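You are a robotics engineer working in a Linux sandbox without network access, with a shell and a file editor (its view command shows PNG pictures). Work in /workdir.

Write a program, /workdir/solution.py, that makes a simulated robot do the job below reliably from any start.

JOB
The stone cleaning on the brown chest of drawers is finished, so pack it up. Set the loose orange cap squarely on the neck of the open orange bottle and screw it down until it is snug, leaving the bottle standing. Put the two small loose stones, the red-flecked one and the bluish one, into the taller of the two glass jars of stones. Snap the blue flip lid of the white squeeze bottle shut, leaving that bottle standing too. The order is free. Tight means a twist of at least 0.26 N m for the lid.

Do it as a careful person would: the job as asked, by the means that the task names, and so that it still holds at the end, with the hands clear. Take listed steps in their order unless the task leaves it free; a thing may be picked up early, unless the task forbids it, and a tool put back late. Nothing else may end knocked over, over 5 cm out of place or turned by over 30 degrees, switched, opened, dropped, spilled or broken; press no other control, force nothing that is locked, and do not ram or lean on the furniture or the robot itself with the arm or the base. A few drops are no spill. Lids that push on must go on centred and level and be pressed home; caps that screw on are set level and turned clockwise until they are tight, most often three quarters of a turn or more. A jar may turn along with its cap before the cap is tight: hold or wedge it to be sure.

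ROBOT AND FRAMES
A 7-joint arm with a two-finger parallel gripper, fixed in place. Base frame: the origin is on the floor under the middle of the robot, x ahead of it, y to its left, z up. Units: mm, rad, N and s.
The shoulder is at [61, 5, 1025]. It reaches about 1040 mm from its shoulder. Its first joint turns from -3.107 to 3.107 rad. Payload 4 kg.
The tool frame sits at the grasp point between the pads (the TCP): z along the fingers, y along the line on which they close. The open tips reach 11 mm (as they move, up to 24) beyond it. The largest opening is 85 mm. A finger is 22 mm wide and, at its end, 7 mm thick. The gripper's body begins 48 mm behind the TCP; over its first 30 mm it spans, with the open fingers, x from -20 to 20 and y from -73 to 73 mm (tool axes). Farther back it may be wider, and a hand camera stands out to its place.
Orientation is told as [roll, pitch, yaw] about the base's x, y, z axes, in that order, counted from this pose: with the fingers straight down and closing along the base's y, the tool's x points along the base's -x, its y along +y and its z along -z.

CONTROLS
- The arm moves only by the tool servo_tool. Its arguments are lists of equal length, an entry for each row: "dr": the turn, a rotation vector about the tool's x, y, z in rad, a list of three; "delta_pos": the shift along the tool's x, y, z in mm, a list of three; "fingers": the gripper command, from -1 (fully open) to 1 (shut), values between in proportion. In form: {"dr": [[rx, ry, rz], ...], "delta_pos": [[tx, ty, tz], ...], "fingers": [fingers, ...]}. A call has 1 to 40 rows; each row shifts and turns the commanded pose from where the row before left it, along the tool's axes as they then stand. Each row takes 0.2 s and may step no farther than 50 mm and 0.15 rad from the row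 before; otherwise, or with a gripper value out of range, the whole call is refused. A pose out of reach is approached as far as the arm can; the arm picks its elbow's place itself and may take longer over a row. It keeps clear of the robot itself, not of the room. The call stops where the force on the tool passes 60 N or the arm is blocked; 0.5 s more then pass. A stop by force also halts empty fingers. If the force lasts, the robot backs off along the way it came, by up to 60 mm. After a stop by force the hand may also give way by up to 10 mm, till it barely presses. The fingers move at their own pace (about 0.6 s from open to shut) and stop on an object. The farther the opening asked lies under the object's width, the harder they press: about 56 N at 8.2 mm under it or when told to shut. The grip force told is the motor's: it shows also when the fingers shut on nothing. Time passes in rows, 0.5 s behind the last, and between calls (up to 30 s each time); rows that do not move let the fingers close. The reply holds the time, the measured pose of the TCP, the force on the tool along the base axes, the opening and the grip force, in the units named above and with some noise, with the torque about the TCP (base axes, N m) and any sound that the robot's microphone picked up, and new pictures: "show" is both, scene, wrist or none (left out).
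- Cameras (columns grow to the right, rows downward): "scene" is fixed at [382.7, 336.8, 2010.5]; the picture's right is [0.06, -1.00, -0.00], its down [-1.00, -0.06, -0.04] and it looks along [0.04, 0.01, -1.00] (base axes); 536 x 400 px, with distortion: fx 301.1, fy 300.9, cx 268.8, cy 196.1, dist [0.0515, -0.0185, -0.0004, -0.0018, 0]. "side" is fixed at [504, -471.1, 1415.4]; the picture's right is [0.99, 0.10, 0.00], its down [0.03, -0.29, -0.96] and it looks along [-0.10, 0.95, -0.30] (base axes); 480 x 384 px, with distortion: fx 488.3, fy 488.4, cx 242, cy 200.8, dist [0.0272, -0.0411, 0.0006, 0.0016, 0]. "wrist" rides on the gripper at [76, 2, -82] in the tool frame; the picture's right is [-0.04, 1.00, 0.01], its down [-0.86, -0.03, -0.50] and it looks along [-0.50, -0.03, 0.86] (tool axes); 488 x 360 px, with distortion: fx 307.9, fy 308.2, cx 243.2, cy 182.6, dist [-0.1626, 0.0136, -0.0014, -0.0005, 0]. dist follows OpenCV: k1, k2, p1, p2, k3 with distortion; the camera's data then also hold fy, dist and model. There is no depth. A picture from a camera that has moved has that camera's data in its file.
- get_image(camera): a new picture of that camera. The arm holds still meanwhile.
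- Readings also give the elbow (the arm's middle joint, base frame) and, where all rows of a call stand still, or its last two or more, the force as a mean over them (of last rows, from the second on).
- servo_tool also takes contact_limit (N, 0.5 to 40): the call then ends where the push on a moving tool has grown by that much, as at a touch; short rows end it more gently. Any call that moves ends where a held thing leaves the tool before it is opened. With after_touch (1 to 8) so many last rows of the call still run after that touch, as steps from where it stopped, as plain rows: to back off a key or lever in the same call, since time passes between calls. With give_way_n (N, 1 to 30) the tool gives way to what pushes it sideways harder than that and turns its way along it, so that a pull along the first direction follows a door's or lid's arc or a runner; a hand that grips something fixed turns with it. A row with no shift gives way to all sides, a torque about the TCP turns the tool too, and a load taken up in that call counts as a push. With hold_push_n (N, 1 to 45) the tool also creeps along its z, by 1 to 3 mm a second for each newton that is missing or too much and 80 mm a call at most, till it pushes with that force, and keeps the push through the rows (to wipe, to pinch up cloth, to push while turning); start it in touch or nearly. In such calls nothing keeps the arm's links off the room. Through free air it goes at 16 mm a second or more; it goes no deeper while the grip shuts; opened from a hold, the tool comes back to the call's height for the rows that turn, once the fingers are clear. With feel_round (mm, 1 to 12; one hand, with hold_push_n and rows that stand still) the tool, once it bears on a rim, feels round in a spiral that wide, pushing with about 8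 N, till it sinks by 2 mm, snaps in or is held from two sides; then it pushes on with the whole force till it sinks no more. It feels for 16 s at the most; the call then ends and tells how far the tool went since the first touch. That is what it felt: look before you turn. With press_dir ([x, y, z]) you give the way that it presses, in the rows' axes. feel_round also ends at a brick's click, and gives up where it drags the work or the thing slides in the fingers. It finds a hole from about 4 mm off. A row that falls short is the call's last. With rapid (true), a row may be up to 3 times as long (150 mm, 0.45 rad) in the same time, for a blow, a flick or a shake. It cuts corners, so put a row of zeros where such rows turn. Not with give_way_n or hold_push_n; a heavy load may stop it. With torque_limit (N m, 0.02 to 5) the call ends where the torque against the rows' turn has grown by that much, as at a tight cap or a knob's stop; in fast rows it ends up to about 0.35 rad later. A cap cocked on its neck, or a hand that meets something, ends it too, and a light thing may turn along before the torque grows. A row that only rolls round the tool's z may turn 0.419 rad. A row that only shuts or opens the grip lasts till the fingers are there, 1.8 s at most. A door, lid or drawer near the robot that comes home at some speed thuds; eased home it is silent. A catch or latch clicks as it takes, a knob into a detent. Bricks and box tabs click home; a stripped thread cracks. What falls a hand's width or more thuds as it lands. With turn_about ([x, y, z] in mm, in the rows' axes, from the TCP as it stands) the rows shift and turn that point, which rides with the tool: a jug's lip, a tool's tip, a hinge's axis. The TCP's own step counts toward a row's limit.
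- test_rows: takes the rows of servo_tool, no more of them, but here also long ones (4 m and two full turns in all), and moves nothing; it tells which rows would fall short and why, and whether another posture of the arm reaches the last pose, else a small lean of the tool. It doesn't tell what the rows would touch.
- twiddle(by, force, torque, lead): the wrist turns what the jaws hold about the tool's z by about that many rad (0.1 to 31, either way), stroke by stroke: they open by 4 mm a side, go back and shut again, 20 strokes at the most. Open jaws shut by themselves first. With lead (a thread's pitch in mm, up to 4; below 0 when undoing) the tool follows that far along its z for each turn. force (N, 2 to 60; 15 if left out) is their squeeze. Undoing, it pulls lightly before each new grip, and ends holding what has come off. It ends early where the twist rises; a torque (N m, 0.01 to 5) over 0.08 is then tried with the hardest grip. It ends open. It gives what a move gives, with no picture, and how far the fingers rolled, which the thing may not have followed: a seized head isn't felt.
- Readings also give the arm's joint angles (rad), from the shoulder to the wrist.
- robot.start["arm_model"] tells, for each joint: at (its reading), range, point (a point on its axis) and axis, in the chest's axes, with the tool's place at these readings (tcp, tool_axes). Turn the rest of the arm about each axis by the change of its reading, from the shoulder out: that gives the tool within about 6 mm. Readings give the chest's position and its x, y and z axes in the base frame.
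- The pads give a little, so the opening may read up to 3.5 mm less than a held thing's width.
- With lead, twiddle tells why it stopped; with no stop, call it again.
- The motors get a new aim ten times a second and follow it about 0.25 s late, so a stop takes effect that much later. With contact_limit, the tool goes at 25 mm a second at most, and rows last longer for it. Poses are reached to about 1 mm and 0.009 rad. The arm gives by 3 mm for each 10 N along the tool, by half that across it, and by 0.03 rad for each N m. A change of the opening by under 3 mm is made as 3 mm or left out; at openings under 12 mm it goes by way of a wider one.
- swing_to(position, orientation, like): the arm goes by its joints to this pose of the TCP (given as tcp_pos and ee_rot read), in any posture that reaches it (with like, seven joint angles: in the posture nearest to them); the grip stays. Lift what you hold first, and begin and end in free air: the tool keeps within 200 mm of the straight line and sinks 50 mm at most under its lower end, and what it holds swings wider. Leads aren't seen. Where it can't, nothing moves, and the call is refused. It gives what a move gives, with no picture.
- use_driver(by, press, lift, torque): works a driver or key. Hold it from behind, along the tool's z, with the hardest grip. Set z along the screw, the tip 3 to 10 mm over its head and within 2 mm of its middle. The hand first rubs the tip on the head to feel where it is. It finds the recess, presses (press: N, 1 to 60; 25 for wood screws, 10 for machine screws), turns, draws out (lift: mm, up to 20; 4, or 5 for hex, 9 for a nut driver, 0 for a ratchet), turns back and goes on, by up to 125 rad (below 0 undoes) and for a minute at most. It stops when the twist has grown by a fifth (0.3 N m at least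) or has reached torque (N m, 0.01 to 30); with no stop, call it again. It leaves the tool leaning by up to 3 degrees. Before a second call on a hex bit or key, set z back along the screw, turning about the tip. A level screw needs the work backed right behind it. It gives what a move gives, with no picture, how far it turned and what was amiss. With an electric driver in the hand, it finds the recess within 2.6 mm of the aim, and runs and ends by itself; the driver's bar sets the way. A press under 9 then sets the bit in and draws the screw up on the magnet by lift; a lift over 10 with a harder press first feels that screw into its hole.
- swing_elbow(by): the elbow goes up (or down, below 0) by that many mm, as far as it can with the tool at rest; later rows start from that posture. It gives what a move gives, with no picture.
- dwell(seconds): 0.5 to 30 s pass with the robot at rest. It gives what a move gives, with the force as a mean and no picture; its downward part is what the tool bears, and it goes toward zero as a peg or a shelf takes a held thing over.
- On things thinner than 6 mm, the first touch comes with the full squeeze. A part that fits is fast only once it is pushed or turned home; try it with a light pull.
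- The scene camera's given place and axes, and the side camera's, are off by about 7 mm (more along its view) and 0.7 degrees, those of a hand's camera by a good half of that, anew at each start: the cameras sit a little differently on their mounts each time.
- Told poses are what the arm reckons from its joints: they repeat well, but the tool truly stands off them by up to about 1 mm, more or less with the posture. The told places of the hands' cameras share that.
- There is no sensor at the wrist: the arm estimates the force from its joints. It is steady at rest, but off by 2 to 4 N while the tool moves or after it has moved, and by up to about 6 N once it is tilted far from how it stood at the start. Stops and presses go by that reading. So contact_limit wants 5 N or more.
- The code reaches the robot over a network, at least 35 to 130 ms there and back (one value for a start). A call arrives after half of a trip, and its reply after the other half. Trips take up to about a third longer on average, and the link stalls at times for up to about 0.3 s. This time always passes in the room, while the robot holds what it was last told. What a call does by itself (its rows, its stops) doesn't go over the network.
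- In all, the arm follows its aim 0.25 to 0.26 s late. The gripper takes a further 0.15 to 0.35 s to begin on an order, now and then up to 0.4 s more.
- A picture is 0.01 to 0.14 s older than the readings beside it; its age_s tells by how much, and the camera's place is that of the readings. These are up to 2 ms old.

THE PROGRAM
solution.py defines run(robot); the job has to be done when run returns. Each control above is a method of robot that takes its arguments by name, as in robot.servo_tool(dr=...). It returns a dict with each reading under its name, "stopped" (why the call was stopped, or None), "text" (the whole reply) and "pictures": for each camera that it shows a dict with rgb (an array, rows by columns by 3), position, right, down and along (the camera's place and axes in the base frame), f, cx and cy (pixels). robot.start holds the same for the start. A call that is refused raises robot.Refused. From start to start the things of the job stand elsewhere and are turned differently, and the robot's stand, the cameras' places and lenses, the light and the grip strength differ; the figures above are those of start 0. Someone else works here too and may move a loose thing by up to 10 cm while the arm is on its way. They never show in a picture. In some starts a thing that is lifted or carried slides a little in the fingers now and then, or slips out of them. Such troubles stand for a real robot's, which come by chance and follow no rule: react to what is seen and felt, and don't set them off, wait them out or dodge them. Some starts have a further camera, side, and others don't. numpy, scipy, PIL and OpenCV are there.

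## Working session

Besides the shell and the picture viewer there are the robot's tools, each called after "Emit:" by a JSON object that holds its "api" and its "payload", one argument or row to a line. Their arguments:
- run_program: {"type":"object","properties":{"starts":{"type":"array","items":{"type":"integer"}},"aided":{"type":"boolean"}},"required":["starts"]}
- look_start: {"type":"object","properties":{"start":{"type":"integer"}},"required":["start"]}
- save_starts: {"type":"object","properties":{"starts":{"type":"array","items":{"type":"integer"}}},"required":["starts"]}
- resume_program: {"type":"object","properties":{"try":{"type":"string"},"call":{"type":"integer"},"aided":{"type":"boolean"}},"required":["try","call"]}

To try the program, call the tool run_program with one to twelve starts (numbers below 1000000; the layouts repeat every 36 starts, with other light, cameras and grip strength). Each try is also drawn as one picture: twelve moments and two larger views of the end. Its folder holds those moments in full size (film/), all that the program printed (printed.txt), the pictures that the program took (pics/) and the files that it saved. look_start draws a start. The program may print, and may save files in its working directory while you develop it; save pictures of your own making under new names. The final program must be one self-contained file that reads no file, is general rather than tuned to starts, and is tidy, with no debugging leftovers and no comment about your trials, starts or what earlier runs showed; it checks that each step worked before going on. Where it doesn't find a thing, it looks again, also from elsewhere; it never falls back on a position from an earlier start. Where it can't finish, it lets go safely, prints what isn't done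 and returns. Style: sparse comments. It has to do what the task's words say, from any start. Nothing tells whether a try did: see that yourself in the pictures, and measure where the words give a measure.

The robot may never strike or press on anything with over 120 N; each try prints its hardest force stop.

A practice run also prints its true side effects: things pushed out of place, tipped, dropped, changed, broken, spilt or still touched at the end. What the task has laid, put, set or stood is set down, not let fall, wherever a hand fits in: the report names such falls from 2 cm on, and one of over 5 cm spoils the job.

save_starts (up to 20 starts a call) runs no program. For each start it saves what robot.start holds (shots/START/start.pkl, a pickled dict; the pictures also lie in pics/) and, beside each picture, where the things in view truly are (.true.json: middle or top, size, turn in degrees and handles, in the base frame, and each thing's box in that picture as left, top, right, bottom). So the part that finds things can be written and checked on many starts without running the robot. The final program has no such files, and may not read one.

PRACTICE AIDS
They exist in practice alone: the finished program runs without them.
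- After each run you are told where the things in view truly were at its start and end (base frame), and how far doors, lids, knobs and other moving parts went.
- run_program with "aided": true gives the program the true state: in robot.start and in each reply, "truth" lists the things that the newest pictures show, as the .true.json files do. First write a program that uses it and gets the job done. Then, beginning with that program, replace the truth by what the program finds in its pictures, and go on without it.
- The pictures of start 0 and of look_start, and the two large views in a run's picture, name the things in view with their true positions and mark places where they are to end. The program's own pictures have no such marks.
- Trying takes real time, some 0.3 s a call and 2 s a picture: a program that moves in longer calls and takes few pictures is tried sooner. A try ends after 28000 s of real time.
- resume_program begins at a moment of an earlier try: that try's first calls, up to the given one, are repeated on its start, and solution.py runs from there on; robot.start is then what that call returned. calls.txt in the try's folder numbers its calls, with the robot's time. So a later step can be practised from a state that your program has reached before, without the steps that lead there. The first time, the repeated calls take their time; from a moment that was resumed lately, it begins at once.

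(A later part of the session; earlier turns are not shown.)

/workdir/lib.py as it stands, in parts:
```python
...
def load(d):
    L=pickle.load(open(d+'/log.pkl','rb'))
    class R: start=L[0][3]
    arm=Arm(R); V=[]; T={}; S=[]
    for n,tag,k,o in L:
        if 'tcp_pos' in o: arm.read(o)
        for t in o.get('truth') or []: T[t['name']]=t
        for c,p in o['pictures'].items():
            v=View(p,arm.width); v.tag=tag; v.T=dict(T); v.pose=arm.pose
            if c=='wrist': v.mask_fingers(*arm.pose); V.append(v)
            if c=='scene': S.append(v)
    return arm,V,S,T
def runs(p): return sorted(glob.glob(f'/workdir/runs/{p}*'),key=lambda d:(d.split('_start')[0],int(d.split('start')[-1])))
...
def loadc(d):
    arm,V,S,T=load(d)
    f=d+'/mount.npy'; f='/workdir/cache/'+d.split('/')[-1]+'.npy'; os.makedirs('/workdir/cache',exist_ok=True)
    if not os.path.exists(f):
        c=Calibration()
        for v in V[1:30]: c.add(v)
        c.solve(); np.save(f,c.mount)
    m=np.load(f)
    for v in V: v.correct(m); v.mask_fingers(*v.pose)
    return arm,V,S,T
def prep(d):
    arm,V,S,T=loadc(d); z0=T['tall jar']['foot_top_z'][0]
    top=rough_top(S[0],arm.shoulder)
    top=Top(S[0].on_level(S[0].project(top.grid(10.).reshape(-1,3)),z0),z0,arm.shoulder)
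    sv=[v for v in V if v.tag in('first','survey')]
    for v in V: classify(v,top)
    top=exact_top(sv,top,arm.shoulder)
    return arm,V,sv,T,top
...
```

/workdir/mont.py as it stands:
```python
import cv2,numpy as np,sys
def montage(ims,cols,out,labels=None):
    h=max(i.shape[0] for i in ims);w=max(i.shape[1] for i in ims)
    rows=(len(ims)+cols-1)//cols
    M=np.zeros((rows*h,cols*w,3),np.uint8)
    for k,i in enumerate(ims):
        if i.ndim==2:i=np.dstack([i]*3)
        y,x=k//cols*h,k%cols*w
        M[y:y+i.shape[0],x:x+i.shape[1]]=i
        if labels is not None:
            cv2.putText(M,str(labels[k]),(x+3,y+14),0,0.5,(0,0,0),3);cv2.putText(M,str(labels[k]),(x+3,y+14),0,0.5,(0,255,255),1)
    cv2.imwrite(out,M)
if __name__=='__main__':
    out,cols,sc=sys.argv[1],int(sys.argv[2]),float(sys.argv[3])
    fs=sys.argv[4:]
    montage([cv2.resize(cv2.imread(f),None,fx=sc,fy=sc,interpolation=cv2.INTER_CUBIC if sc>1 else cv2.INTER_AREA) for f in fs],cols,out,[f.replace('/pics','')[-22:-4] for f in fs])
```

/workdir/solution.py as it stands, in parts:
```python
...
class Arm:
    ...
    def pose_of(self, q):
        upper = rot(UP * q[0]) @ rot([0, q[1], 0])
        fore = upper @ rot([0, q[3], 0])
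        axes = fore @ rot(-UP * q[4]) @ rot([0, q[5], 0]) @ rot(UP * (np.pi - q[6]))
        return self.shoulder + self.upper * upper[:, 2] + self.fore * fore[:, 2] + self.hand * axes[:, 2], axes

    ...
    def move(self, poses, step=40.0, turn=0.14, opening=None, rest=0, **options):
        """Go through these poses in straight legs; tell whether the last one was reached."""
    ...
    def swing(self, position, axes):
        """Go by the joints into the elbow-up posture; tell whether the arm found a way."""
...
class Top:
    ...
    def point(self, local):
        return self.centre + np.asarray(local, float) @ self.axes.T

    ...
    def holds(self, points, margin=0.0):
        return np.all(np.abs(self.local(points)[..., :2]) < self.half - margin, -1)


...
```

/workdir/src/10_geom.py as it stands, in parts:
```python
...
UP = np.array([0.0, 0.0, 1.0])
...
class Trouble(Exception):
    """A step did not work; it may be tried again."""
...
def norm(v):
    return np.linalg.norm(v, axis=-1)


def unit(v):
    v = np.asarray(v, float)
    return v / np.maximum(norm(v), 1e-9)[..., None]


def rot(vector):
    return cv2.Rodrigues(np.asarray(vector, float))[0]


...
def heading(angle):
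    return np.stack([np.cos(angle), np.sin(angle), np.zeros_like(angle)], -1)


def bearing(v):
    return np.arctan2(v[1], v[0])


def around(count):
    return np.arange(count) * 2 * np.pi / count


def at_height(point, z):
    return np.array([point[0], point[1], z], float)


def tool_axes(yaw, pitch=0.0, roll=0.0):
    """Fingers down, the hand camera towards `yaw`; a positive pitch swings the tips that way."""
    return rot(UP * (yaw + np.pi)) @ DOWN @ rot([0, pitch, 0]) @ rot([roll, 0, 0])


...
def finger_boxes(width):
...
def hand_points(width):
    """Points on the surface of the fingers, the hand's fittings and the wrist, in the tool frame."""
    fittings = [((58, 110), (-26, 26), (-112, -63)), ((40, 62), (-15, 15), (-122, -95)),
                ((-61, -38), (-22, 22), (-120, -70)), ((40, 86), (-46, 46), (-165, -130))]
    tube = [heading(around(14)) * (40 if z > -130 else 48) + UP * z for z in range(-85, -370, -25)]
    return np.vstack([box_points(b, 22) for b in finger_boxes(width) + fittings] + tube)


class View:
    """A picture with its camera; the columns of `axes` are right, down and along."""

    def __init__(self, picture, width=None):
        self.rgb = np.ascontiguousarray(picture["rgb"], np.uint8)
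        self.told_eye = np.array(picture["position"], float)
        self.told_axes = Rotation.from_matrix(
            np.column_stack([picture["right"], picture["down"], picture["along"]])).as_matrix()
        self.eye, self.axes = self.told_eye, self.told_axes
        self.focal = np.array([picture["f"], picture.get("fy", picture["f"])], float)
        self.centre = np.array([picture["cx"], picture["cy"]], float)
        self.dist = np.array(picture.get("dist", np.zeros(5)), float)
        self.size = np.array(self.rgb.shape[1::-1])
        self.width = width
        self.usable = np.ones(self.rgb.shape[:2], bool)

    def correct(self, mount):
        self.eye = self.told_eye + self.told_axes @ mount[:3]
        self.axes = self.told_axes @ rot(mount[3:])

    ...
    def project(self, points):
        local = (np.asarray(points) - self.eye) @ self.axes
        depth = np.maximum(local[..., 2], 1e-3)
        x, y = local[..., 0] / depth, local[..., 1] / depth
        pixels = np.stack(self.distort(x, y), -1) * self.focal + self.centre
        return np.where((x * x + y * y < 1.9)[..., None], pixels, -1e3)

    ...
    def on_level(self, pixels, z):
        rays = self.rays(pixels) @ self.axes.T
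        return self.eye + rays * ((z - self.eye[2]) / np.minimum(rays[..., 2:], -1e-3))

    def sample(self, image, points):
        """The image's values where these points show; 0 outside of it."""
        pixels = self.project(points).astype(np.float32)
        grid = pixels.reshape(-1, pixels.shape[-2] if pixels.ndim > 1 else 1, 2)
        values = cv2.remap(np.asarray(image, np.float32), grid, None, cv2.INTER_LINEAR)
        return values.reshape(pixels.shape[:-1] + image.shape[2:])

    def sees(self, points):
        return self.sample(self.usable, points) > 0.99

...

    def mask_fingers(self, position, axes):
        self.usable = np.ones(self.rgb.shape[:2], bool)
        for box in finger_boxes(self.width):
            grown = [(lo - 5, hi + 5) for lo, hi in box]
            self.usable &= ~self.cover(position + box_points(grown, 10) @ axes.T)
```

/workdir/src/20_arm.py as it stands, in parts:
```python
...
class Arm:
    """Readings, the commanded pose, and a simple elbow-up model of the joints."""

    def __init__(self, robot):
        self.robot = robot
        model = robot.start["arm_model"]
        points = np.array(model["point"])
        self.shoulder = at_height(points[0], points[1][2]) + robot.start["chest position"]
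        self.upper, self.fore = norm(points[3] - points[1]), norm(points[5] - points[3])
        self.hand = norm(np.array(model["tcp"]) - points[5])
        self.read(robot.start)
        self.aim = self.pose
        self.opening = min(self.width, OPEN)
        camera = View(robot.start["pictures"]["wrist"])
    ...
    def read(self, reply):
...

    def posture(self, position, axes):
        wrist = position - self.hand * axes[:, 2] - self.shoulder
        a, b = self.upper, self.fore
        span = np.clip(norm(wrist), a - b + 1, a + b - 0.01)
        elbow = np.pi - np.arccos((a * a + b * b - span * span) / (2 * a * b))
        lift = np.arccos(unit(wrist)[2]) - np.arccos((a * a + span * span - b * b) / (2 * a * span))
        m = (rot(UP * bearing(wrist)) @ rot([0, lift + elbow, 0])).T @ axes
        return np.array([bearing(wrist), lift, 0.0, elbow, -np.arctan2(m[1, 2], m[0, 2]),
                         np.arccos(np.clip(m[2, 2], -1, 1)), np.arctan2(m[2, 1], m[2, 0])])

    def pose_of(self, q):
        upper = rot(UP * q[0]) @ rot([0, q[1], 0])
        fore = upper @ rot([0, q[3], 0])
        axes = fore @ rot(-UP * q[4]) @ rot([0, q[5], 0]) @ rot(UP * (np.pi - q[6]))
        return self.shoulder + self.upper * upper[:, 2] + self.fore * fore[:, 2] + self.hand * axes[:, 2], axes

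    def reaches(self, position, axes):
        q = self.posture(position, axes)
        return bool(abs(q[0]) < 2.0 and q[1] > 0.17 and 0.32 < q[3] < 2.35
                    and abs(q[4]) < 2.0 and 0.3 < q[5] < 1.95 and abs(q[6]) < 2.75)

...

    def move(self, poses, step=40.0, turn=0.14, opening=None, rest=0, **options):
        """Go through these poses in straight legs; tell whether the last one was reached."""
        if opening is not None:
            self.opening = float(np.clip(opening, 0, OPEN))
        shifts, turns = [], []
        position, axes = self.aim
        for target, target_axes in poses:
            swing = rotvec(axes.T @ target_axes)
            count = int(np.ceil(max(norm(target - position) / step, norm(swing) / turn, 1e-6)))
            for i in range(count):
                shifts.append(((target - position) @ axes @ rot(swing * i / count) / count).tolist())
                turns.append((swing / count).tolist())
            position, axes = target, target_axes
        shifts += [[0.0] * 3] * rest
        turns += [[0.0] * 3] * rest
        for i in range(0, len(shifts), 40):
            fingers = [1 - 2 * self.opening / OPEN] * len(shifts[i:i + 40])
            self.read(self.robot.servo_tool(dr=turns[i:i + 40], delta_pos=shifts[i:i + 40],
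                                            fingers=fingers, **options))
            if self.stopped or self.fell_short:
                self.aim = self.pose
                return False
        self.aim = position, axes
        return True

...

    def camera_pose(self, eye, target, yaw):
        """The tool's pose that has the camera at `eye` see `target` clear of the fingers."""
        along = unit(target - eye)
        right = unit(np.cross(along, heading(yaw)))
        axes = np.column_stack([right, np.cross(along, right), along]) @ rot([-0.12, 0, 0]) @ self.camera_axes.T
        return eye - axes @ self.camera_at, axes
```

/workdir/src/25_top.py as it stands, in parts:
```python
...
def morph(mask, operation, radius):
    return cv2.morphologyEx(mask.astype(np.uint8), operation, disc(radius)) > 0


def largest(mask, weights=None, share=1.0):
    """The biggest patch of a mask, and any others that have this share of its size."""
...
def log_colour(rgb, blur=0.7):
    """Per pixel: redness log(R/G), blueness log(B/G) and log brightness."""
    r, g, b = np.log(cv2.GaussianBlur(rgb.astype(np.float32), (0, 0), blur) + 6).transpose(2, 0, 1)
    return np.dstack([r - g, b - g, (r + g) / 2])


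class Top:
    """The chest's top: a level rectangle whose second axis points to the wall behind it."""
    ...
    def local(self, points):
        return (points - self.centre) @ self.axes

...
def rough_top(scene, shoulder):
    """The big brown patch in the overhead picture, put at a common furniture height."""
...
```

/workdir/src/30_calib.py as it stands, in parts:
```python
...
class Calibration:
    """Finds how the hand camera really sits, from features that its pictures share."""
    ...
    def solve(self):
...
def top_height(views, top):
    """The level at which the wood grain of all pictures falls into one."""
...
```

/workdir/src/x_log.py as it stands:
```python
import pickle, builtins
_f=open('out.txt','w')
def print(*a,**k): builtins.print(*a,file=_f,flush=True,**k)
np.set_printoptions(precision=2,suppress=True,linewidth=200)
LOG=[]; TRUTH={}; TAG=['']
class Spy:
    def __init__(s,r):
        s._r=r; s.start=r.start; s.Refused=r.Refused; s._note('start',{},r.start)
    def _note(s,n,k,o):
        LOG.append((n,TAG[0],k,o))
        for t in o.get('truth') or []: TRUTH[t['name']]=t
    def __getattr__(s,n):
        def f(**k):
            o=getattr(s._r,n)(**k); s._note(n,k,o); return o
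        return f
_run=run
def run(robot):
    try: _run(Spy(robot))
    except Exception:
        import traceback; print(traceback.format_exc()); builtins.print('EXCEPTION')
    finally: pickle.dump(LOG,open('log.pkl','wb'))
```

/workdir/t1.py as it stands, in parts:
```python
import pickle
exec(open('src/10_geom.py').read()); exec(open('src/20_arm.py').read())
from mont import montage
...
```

View /workdir/v/a.png

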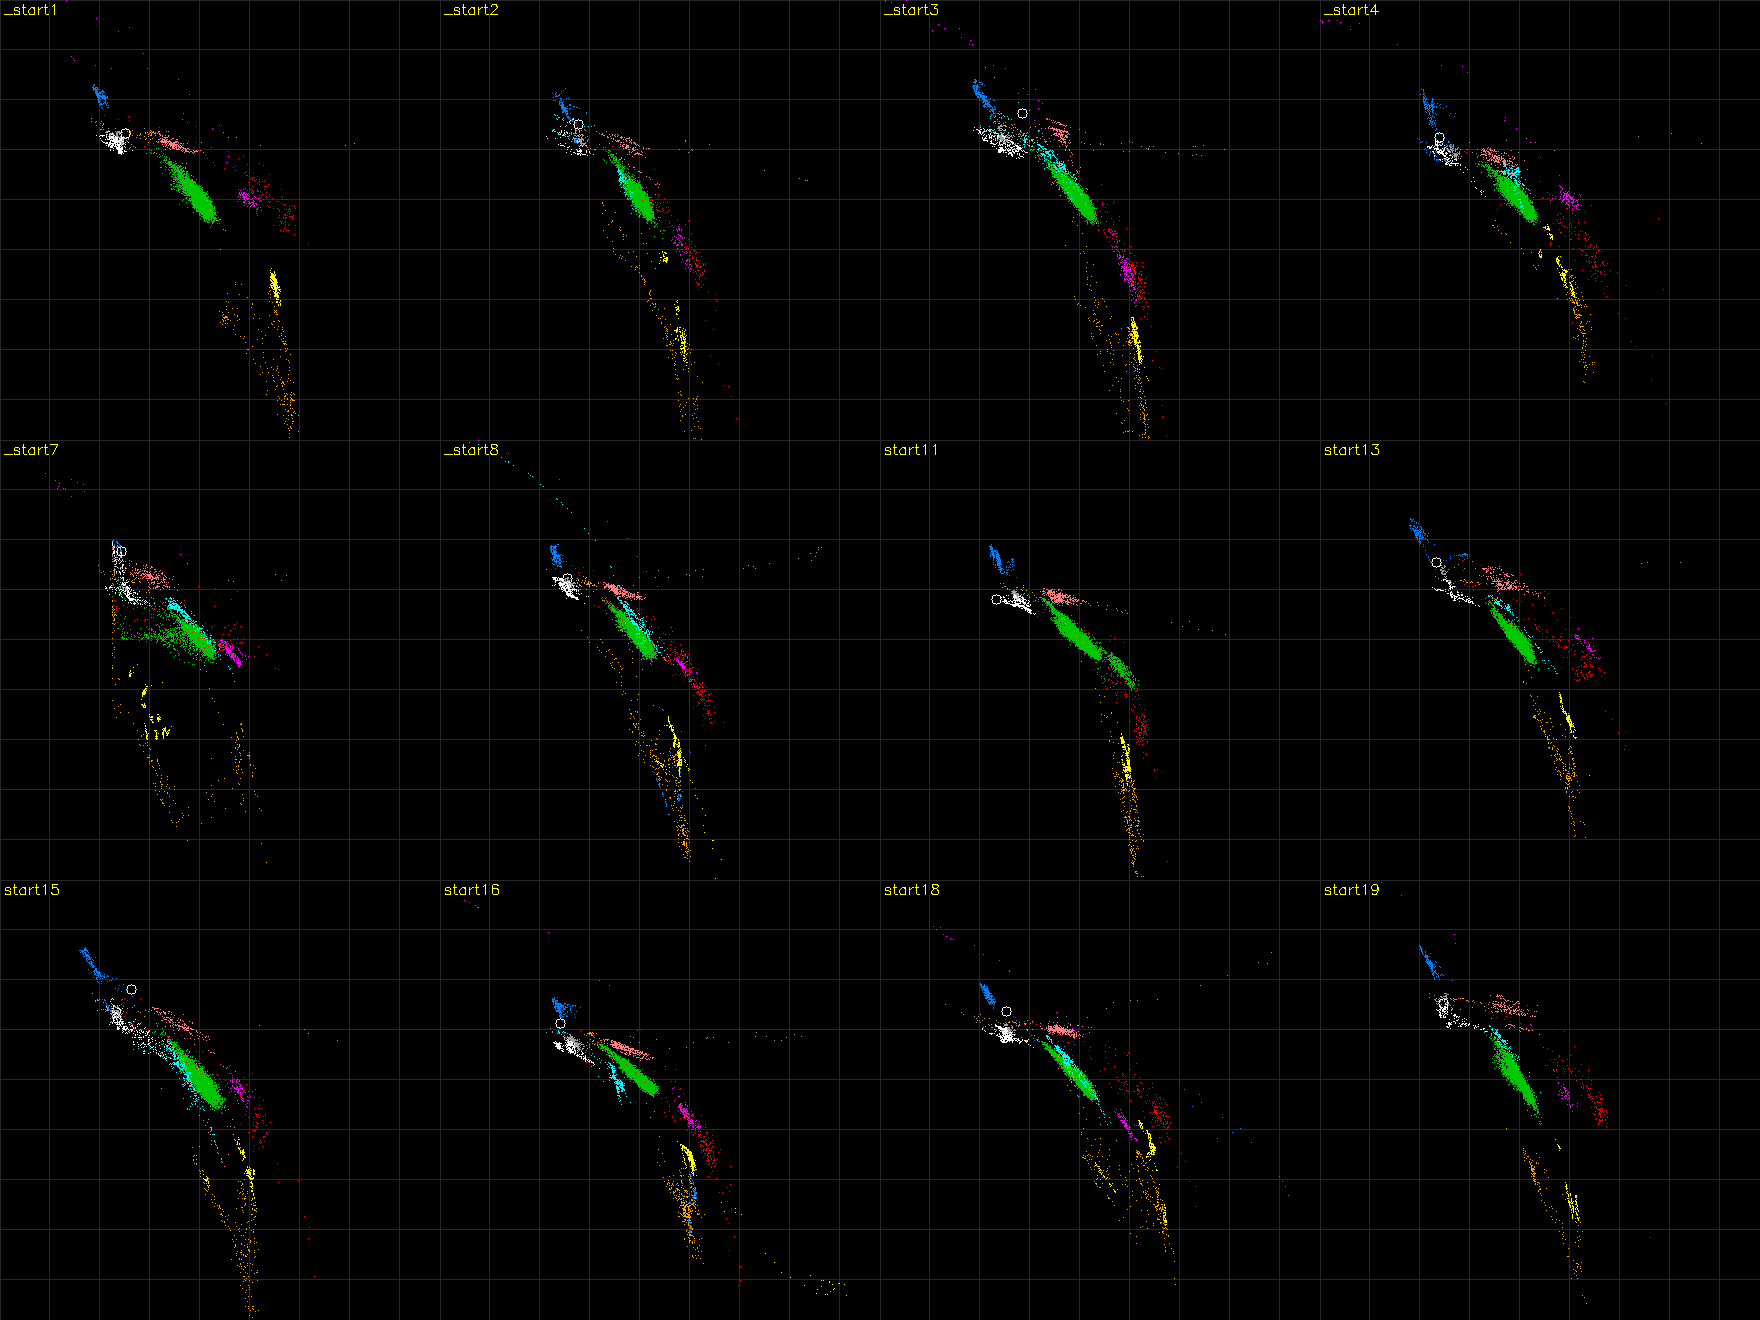

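```bash
cd /workdir && cat > src/35_map.py <<'E'
# ---------------------------------------------------------------- what stands on the chest

def classify(view, top):
    """Sort a picture's pixels by how their colour differs from the wood's."""
    colour = log_colour(view.rgb)
    grid = top.grid(6.0, -20)
    samples = view.sample(colour, grid)[view.sees(grid)]
    samples = samples[(samples[:, 0] > 0.15) & (samples[:, 1] < 0.03) & (samples[:, 1] > -0.55)]
    view.tint = colour - np.median(samples if len(samples) > 50 else colour.reshape(-1, 3), 0)
    red, blue, light = cv2.GaussianBlur(view.tint, (0, 0), 0.7).transpose(2, 0, 1)
    view.pale = 0.82 * blue - 0.57 * red
    pink = 0.57 * blue + 0.82 * red
    view.pink = np.where(view.rgb[..., 0] > 240, np.maximum(pink, 0), pink)
    odd = (view.pale < -0.13) | (view.pale > 0.21) | (np.abs(view.pink) > 0.06)
    view.bare = ~morph(morph(odd, cv2.MORPH_OPEN, 1), cv2.MORPH_CLOSE, 2) & view.usable
    view.orange = 0.5 * np.clip(light, 0, 0.5) - blue > 0.33
    view.blue = blue > 0.55
    view.grey = (view.pale > 0.24) & (np.abs(pink + 0.08) < 0.17) & ~view.blue


def share(views, kind, points, weights=None):
    """Of the pictures that see each point, the share that show this kind of pixel there."""
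    hits, seen = 0.0, 1e-6
    for view in views:
        values = view.sample(np.dstack([getattr(view, kind) * view.usable, view.usable]), points)
        weight = 1.0 if weights is None else weights(view, points)
        hits, seen = hits + weight * values[..., 0], seen + weight * values[..., 1]
    return hits / (np.maximum(seen, min(3, len(views))) if weights is None else seen)


def steepness(view, points):
    return np.exp(-(norm((points - view.eye)[..., :2]) / (view.eye - points)[..., 2] / 0.45) ** 2) + 1e-3


def exact_top(views, top, shoulder):
    grid = top.grid(4.0, (150, 100))
    wood = morph(share(views, "bare", grid) > 0.5, cv2.MORPH_OPEN, 4)
    return Top(grid[wood & largest(morph(wood, cv2.MORPH_CLOSE, 6), share=0.3)], top.z, shoulder)


E
cat > t6.py <<'E'
from lib import *
ims=[]
for d in runs('010'):
    arm,V,sv,T,top=prep(d); 
    for n in T:
        c=np.array([v.T[n]['centre'] for v in V if n in v.T])
        if n!='field stone' and np.ptp(c,axis=0).max()>2: print(d,n,np.ptp(c,axis=0))
    g=top.grid(2.5,30); 
    b=share(sv,'bare',g,steepness)
    col=lambda k,hs: np.mean([share(sv,k,g+UP*h) for h in hs],0)
    o=np.dstack([np.max([share(sv,'blue',g+UP*h) for h in range(150,260,10)],0),col('grey',(20,45,70,95)),col('orange',(150,170,190,210))])
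    for x in (o*255,np.dstack([b*255]*3)): 
        x=np.ascontiguousarray(np.rot90(x.astype(np.uint8))); cv2.rectangle(x,(12,12),(x.shape[1]-12,x.shape[0]-12),(0,255,0)); ims.append(x)
montage(ims,4,'v/a.png')
E
python3 t6.py
```

```text
(no output)
```

View /workdir/v/a.png

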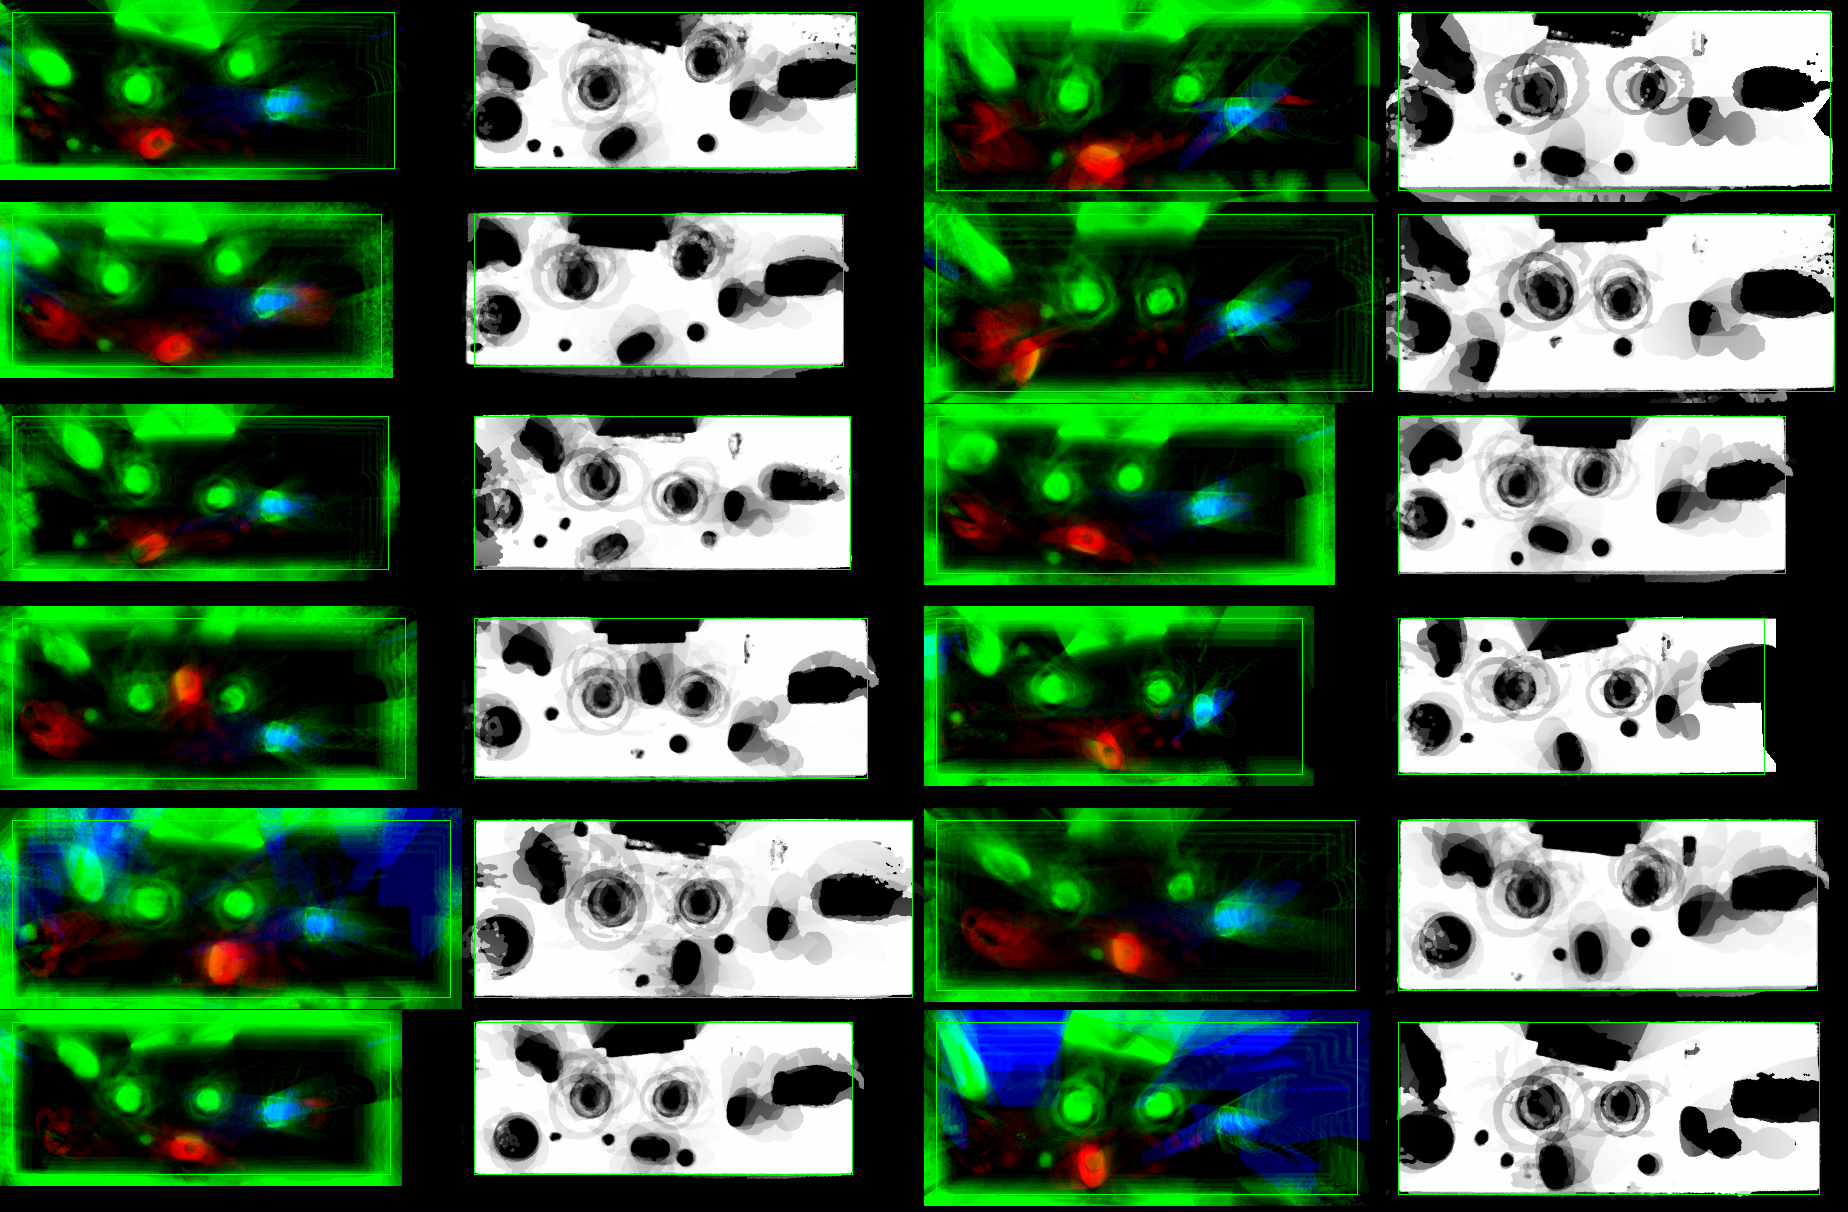

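```bash
cd /workdir && python3 - <<'E'
import re
s=open('src/20_arm.py').read()
a=s.index('    def posture('); b=s.index('    def pose_of')
s=s[:a]+'''    def posture(self, position, axes):
        """The joint angles for one pose or many."""
        wrist = position - self.hand * axes[..., 2] - self.shoulder
        a, b = self.upper, self.fore
        span = np.clip(norm(wrist), a - b + 1, a + b - 0.01)
        elbow = np.pi - np.arccos((a * a + b * b - span * span) / (2 * a * b))
        lift = np.arccos(unit(wrist)[..., 2]) - np.arccos((a * a + span * span - b * b) / (2 * a * span))
        out, slope = heading(bearing(wrist)), np.asarray(lift + elbow)[..., None]
        fore, side = out * np.sin(slope) + UP * np.cos(slope), np.cross(UP, out)
        m = np.stack([np.cross(side, fore), side, fore], -2) @ axes
        return np.stack([bearing(wrist), lift, 0 * lift, elbow, -np.arctan2(m[..., 1, 2], m[..., 0, 2]),
                         np.arccos(np.clip(m[..., 2, 2], -1, 1)), np.arctan2(m[..., 2, 1], m[..., 2, 0])], -1)

'''+s[b:]
a=s.index('    def reaches('); b=s.index('    def move')
s=s[:a]+'''    def reaches(self, position, axes, spare=0.0):
        q = self.posture(position, axes)
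        return np.all((q > self.LOWEST + spare) & (q < self.HIGHEST - spare), -1)

    def eased(self, position, axes):
        """This pose, with the tool leant just as far as it takes to reach it; or None."""
        leans = np.outer(np.arange(0, 1.2, 0.03), [1, -1]).reshape(-1, 1)
        leant = Rotation.from_rotvec(leans * unit(np.cross(position - self.shoulder, UP))).as_matrix() @ axes
        good = np.flatnonzero(self.reaches(position, leant))
        return (position, leant[good[0]]) if len(good) else None

'''+s[b:]
a=s.index('    def camera_pose')
s=s[:a]+'''    def camera_poses(self, eyes, target, yaws, nod):
        """The tool's poses that have the camera at `eyes` see `target` by `nod` above the picture's middle."""
        along = unit(target - eyes)
        right = unit(np.cross(along, heading(yaws)))
        axes = np.stack([right, np.cross(along, right), along], -1) @ rot([-nod, 0, 0]) @ self.camera_axes.T
        return eyes - axes @ self.camera_at, axes


'''
s=s.replace('''of the joints."""
''','''of the joints."""

    LOWEST = np.array([-2.0, 0.12, -1, 0.32, -2.0, 0.3, -2.75])
    HIGHEST = np.array([2.0, 2.0, 1, 2.4, 2.0, 1.95, 2.75])
''')
open('src/20_arm.py','w').write(s)
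s=open('src/10_geom.py').read()
s=s.replace("np.arctan2(v[1], v[0])","np.arctan2(v[..., 1], v[..., 0])")
open('src/10_geom.py','w').write(s)
E
cat > t10.py <<'E'
from lib import *
import json
for l in range(20):
    S=pickle.load(open(f'shots/{l}/start.pkl','rb'))
    class R: start=S
    arm=Arm(R); T={}
    for f in glob.glob(f'shots/{l}/pics/*true.json'):
        j=json.load(open(f))
        for t in (j if isinstance(j,list) else j['things']): T[t['name']]=t
    z=T['tall jar']['foot_top_z'][0]; v=View(S['pictures']['scene']); top=rough_top(v,arm.shoulder)
    top=Top(v.on_level(v.project(top.grid(10.).reshape(-1,3)),z),z,arm.shoulder)
    print(l,z,top.half.round(),'sh',top.local(arm.shoulder).round(),'tcp',top.local(arm.position).round(),arm.joints,[(int(norm((T[n]['centre']-arm.shoulder)[:2])),float(bearing(T[n]['centre']-arm.shoulder).round(1))) for n in ('cleaner bottle','jasper stone','sodalite stone','tall jar','cream cleanser flip lid') if n in T])
print(S['arm_model']['range'])
E
python3 t10.py | sed 's/  */ /g; s/, /,/g'
```

```text
0 844.0 [540. 226.] sh [-495. -458. 181.] tcp [-193. -356. 437.] [ 3. -0.1 2.6 1. 0.1 2.1 2.8] [(441,0.8),(338,1.3),(427,1.1),(574,1.1),(852,0.6)]
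1 754.0 [480. 193.] sh [-586. -418. 271.] tcp [-300. -138. 442.] [ 0.7 0.2 -0. 1.1 0. 1.8 2.4] [(551,0.5),(417,0.6),(382,0.8),(596,0.7),(887,0.4)]
2 854.0 [550. 273.] sh [ 271. -381. 171.] tcp [ 73. -138. 275.] [-2. -0.5 -1.3 1.6 -0.5 1.7 -2.5] [(484,0.2),(665,0.2),(578,0.3),(645,0.1),(404,-0.7)]
3 755.0 [480. 235.] sh [-525. -386. 270.] tcp [-331. -101. 456.] [ 1.1 0.1 0.1 1.2 -0. 1.8 2.1] [(547,0.7),(293,1.4),(412,0.9),(556,1.1),(827,0.6)]
4 862.0 [560. 233.] sh [ 337. -411. 163.] tcp [224. 12. 268.] [-0.1 0.3 -0.5 1.2 0.1 1.6 2.8] [(717,1.1),(583,0.9),(726,0.9),(665,0.8),(398,0.1)]
5 760.0 [482. 207.] sh [ 214. -388. 265.] tcp [161. -76. 415.] [ 1.9 -0.4 1.3 1.5 0.4 1.8 2.6] [(466,0.8),(563,1.0),(675,0.8),(587,0.7),(378,-0.1)]
6 763.0 [486. 207.] sh [-522. -425. 262.] tcp [-251. -247. 499.] [ 0.6 0.1 -0. 1.1 0. 2. 2.6] [(519,0.6),(452,0.8),(458,1.1),(572,0.9),(837,0.5)]
7 746.0 [458. 195.] sh [ 184. -383. 279.] tcp [ 61. -84. 409.] [ 0.3 0. -0.2 1.5 0. 1.6 2.6] [(423,1.0),(551,1.1),(580,1.2),(559,0.8),(357,0.1)]
8 756.0 [495. 208.] sh [-560. -434. 269.] tcp [-254. -354. 458.] [ 2.2 -0.5 1.2 1.3 0.5 2. 2.3] [(576,0.6),(462,0.9),(484,0.6),(609,0.8),(891,0.4)]
9 767.0 [453. 201.] sh [ 102. -381. 258.] tcp [-214. -238. 413.] [ 1.2 0.1 0. 1.3 -0. 1.7 2. ] [(416,0.9),(381,0.6),(553,0.9),(506,0.7),(362,-0.2)]
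10 749.0 [478. 194.] sh [-508. -419. 276.] tcp [-365. -105. 446.] [ 1.2 0.1 0.1 1.3 -0. 1.8 2.1] [(578,0.6),(435,0.6),(469,0.7),(594,0.8),(840,0.4)]
11 772.0 [503. 216.] sh [-630. -344. 253.] tcp [-413. 4. 418.] [-0.5 0.2 0.2 1.1 -0. 1.8 -2.4] [(713,-1.1),(602,-1.3),(471,-0.9),(595,-1.0),(876,-1.4)]
12 764.0 [506. 207.] sh [-513. -428. 261.] tcp [-197. -406. 415.] [ 1.9 -0.2 1.4 1.4 0.2 1.7 2.7] [(581,0.7),(472,0.9),(566,0.9),(593,1.1),(858,0.6)]
13 752.0 [434. 199.] sh [-169. -355. 273.] tcp [-213. 10. 413.] [-0.7 0.3 -1.2 1.3 0.3 1.7 2.7] [(325,-0.7),(291,0.2),(513,0.0),(409,-0.2),(589,-0.9)]
14 742.0 [476. 222.] sh [-546. -409. 283.] tcp [-401. -100. 410.] [ 1. 0.1 -0. 1.5 0. 1.6 2.1] [(566,0.5),(408,0.7),(467,0.7),(595,0.8),(868,0.4)]
15 873.0 [566. 231.] sh [ -8. -489. 152.] tcp [ 12. -175. 256.] [-2.2 -0.6 -1.2 1.6 -0.5 1.8 -2.2] [(364,-0.1),(336,0.2),(739,0.3),(541,0.3),(534,-0.6)]
16 827.0 [532. 220.] sh [-492. -428. 198.] tcp [-165. -402. 433.] [-0.5 0.1 0.2 1.1 -0. 2. -2.4] [(544,-0.1),(371,0.0),(483,-0.1),(540,0.3),(829,-0.3)]
17 773.0 [497. 215.] sh [-543. -352. 252.] tcp [-308. -15. 416.] [-0.6 0.2 0.2 1.1 -0. 1.8 -2.4] [(544,-1.2),(458,-1.1),(246,-0.6),(548,-0.9),(843,-1.2)]
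18 738.0 [481. 201.] sh [-595. -451. 287.] tcp [-534. -93. 409.] [1.4 0.1 0. 1.4 0. 1.6 1.7] [(644,0.6),(475,0.9),(567,0.7),(605,0.9),(899,0.5)]
19 841.0 [536. 227.] sh [ 264. -360. 184.] tcp [221. -46. 435.] [-0.6 0.2 -1.1 1. 0.2 2.1 2.8] [(473,1.1),(665,1.1),(584,1.1),(590,0.9),(344,0.1)]
[[-3.05433,3.05433],[-2.19911,2.19911],[-3.05433,3.05433],[0.03491,2.53073],[-3.05433,3.05433],[-2.04204,2.04204],[-3.05433,3.05433]]
```

```bash
cd /workdir && cat > src/27_room.py <<'E'
class Room:
    """Distances to the two walls of the chest's corner and to whatever stands on it."""

    CELL = 5.0

    def __init__(self, top, heights):
        """`heights` gives, for points of the top, how high above them things reach."""
        self.top = top
        self.low = np.array([-top.half[0] - 150, -top.half[1] - 150, -30.0])
        high = np.array([top.half[0] + 40, top.half[1] + 40, 500.0])
        x, y, z = (np.arange(lo, hi, self.CELL) for lo, hi in zip(self.low, high))
        local = np.stack(np.meshgrid(x, y, [0.0], indexing="ij"), -1)[:, :, 0]
        level = heights(top.point(local))
        level = np.where(level > 0, level, -25.0)
        level[np.any(local[..., :2] > top.half + 10, -1)] = np.inf
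        self.distance = ndimage.distance_transform_edt(z > level[..., None]).astype(np.float32) * self.CELL

    def gaps(self, points):
        cells = np.round((self.top.local(points) - self.low) / self.CELL).astype(int)
        return self.distance[tuple(np.clip(cells, 0, np.array(self.distance.shape) - 1).T)]

    def clearance(self, poses, body):
        return min(self.gaps(position + body @ axes.T).min() for position, axes in poses)


def ceiling(top, points):
    """How high anything on the chest may reach: the picture at the wall is taller than the rest."""
    return np.where(top.local(points)[..., 1] > top.half[1] - 110, 0.41, 0.325) * top.z * top.holds(points, -30)


E
cat > src/50_move.py <<'E'
# ---------------------------------------------------------------- moving and looking

class Looker:
    """Takes the hand about above the chest, and pictures with it."""

    def __init__(self, robot):
        self.robot = robot
        self.arm = Arm(robot)
        self.calibration = Calibration()
        self.top = self.room = None

    def route(self, poses, straight=0.0):
        """Poses along the way that the joints would take, or nearer to the straight line."""
        arm, path = self.arm, []
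        for first, last in zip(poses, poses[1:]):
            a, b = arm.posture(*first), arm.posture(*last)
            count = int(np.abs((a - b) * [3, 3, 0, 2, 1, 1, 0.6]).max() / 0.2) + 2
            for t in np.linspace(0, 1, count + 1)[1:-1]:
                position, axes = arm.pose_of(a + (b - a) * t)
                line = first[0] + (last[0] - first[0]) * t
                path.append(arm.eased(position + (line - position) * straight, axes) or (position, axes))
            path.append(last)
        return path

    def travel(self, pose, **options):
        arm, body = self.arm, hand_points(self.arm.opening)
        need = min(25, self.room.clearance([arm.aim, pose], body) - 5)
        for lift, straight in itertools.product((0, 40, 80, 130, 190), (0.0, 1.0)):
            via = [arm.eased(position + UP * lift, axes) for position, axes in (arm.aim, pose) if lift]
            path = self.route([arm.aim] + [p for p in via if p] + [pose], straight)
            if self.room.clearance(path, body) >= need:
                break
        else:
            raise Trouble("the hand has no free way")
        arrived = arm.move(path, **options)
        if arm.stopped:
            raise Trouble("the arm was stopped on its way: " + str(arm.stopped))
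        if not arrived or abs(arm.joints[2]) > 0.3 and self.room.clearance([pose], body) > 24:
            if not arm.swing(*pose) and not arrived:
                raise Trouble("the arm fell short")

    def viewpoint(self, eye, target, spin):
        """The easy and free pose that comes nearest to seeing `target` from `eye`."""
        arm, body = self.arm, hand_points(self.arm.opening)
        steps = np.arange(-10, 11) * (20 + 1.5 * np.abs(np.arange(-10, 11)))
        tries = np.stack(np.meshgrid(steps, steps, [-80, -40, 0, 40, 90, 150], around(16)), -1).reshape(-1, 4)
        found = []
        for nod in (0.12, 0.3, -0.05):
            positions, axes = arm.camera_poses(eye + tries[:, :3], target, tries[:, 3], nod)
            q = arm.posture(positions, axes)
            good = (arm.reaches(positions, axes, 0.04) & (q[:, 1] > 0.22) & (np.abs(q[:, 0]) < 1.6)
                    & (np.abs(q[:, 6]) < 2.2) & (axes[:, 2, 2] < -0.45))
            cost = (norm(tries[:, :3] * [1, 1, 0.6]) / 25 + 0.5 * np.abs(q[:, 6] - spin)
                    + 0.4 * norm(q - arm.joints) + 6 * abs(nod - 0.12))
            found += zip(cost[good], positions[good], axes[good])
        for _, position, axes in sorted(found, key=lambda f: f[0]):
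            if self.room.clearance([(position, axes)], body) > 29:
                return position, axes
        raise Trouble("no place to look from")

    def snap(self):
        """A picture of the hand camera from where it is."""
        self.arm.move([], rest=1, show="wrist")
        view = View(self.arm.reply["pictures"]["wrist"])
        view.correct(self.calibration.mount)
        view.mask_fingers(*self.arm.pose, self.arm.width)
        classify(view, self.top)
        return view

    def tour(self, sights):
        """Pictures of (eye, target, wrist angle); those that can't be had are left out."""
        views = []
        for sight in sights:
            try:
                self.travel(self.viewpoint(*sight))
            except Trouble as trouble:
                print("#", trouble)
                if self.arm.stopped:
                    raise
                continue
            views.append(self.snap())
        if len(views) < min(2, len(sights)):
            raise Trouble("too few pictures")
        return views

    def circle(self, point, height, radius=85):
        """Pictures of a point from four sides, the last from nearly above."""
        away = unit(at_height(point - self.arm.shoulder, 0))
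        return self.tour([(point + (away * u + np.cross(UP, away) * w) * radius + UP * height, point, 0)
                          for u, w in ((-0.3, 1), (-1, 0), (-0.3, -1), (0.2, 0))])

    def calibrate(self, views):
        for view in views:
            self.calibration.add(view)
        self.calibration.solve()

    def get_ready(self):
        """Rise into the elbow-up posture and find the level of the chest's top."""
        arm = self.arm
        if arm.position[2] < 1250:
            arm.move([(at_height(arm.position, 1250), arm.axes)])
        scene = View(self.robot.start["pictures"]["scene"])
        top = self.top = rough_top(scene, arm.shoulder)
        self.room = Room(top, lambda points: ceiling(top, points) * 1.4)
        out = bearing(arm.position - arm.shoulder)
        spin = np.clip(arm.posture(*arm.pose)[6], -2, 2)
        for turned, z, distance in itertools.product((1, 0.5, 0), (1260, 1235), (440, 400, 470)):
            if arm.swing(at_height(arm.shoulder + heading(out) * distance, z), tool_axes(out + spin * turned)):
                break
        near = np.clip(top.local(arm.shoulder)[0], -200, 100)
        views = self.tour([(top.point([near + along, back, 590]), top.point([0.5 * near, 0, 0]), turn * np.sign(spin))
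                           for along, back, turn in ((-160, -60, 1.6), (0, -140, 0.5), (0, 20, -0.5), (160, -60, -1.6))])
        self.calibrate(views)
        z = top_height(views, top)
        self.top = Top(scene.on_level(scene.project(top.grid(10.0).reshape(-1, 3)), z), z, arm.shoulder)
        self.room = Room(self.top, lambda points: ceiling(self.top, points))
        return views

    def overview(self, shift=0.0):
        top = self.top
        stops = [(along, -0.9) for along in (0.65, 0.3, -0.05, -0.4, -0.75)]
        stops += [(along, 0.25) for along in (-0.95, -0.65, -0.35, -0.05, 0.25, 0.6)]
        return self.tour([(top.point([along * top.half[0] + shift, back * top.half[1], 0.6 * top.z]),
                           top.point([0.85 * along * top.half[0], 0, 0]), 0) for along, back in stops])


E
python3 - <<'E'
s=open('/workdir/src/10_geom.py').read()
s=s.replace("def __init__(self, picture, width=None):","def __init__(self, picture):").replace("        self.width = width\n","")
s=s.replace("def mask_fingers(self, position, axes):\n        self.usable = np.ones(self.rgb.shape[:2], bool)\n        for box in finger_boxes(self.width):","def mask_fingers(self, position, axes, width):\n        for box in finger_boxes(width):")
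open('/workdir/src/10_geom.py','w').write(s)
s=open('/workdir/lib.py').read()
s=s.replace("v=View(p,arm.width);","v=View(p); v.width=arm.width;").replace("v.mask_fingers(*arm.pose)","v.mask_fingers(*arm.pose,arm.width)").replace("v.mask_fingers(*v.pose)","v.usable[:]=True; v.mask_fingers(*v.pose,v.width)")
open('/workdir/lib.py','w').write(s)
E
cat > src/e7.py <<'E'
def run(robot):
    import time
    j=Looker(robot); arm=j.arm
    TAG[0]='first'; V=j.get_ready(); z=TRUTH['tall jar']['foot_top_z'][0]
    print(len(V),'z err',j.top.z-z, time.process_time())
    TAG[0]='survey'; W=j.overview(); j.calibrate(W); print(len(W),top_height(V+W,j.top)-z,time.process_time(),arm.reply['time'])
    for n,h in [('cleaner bottle',190),('tall jar',220),('cream cleanser flip lid',220)]:
        TAG[0]=n; t=TRUTH[n]
        c=np.array(t['pivot']) if 'pivot' in t else at_height(t['centre'],t['foot_top_z'][1])
        print(n,[(v.eye-c).round() for v in j.circle(c,h)])
E
cat src/[0-9]*.py src/e7.py src/x_log.py > solution.py; python3 - <<'E'
import sys; sys.path.insert(0,'/workdir')
from lib import *
arm,V,sv,T,top=prep('/workdir/runs/010_start4')
for q in np.random.rand(3,7)*[1,1,0,2,1,1.5,2]+[0,.1,0,.3,-.5,.3,-1]: print(np.abs(arm.posture(*arm.pose_of(q))-q).max())
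j=Looker.__new__(Looker); j.arm=arm; j.top=top; j.room=Room(top,lambda p:ceiling(top,p))
t=time.time(); p=j.viewpoint(top.point([-500,50,500]),top.point([-400,0,0]),0); print(time.time()-t,top.local(p[0]+p[1]@arm.camera_at),arm.posture(*p))
E
```

```text
4.440892098500626e-16
2.3869795029440866e-15
3.3306690738754696e-16
0.11577963829040527 [-321.3  -11.2  460. ] [ 0.9  0.8  0.   0.4 -0.2  1.4  0.2]
```

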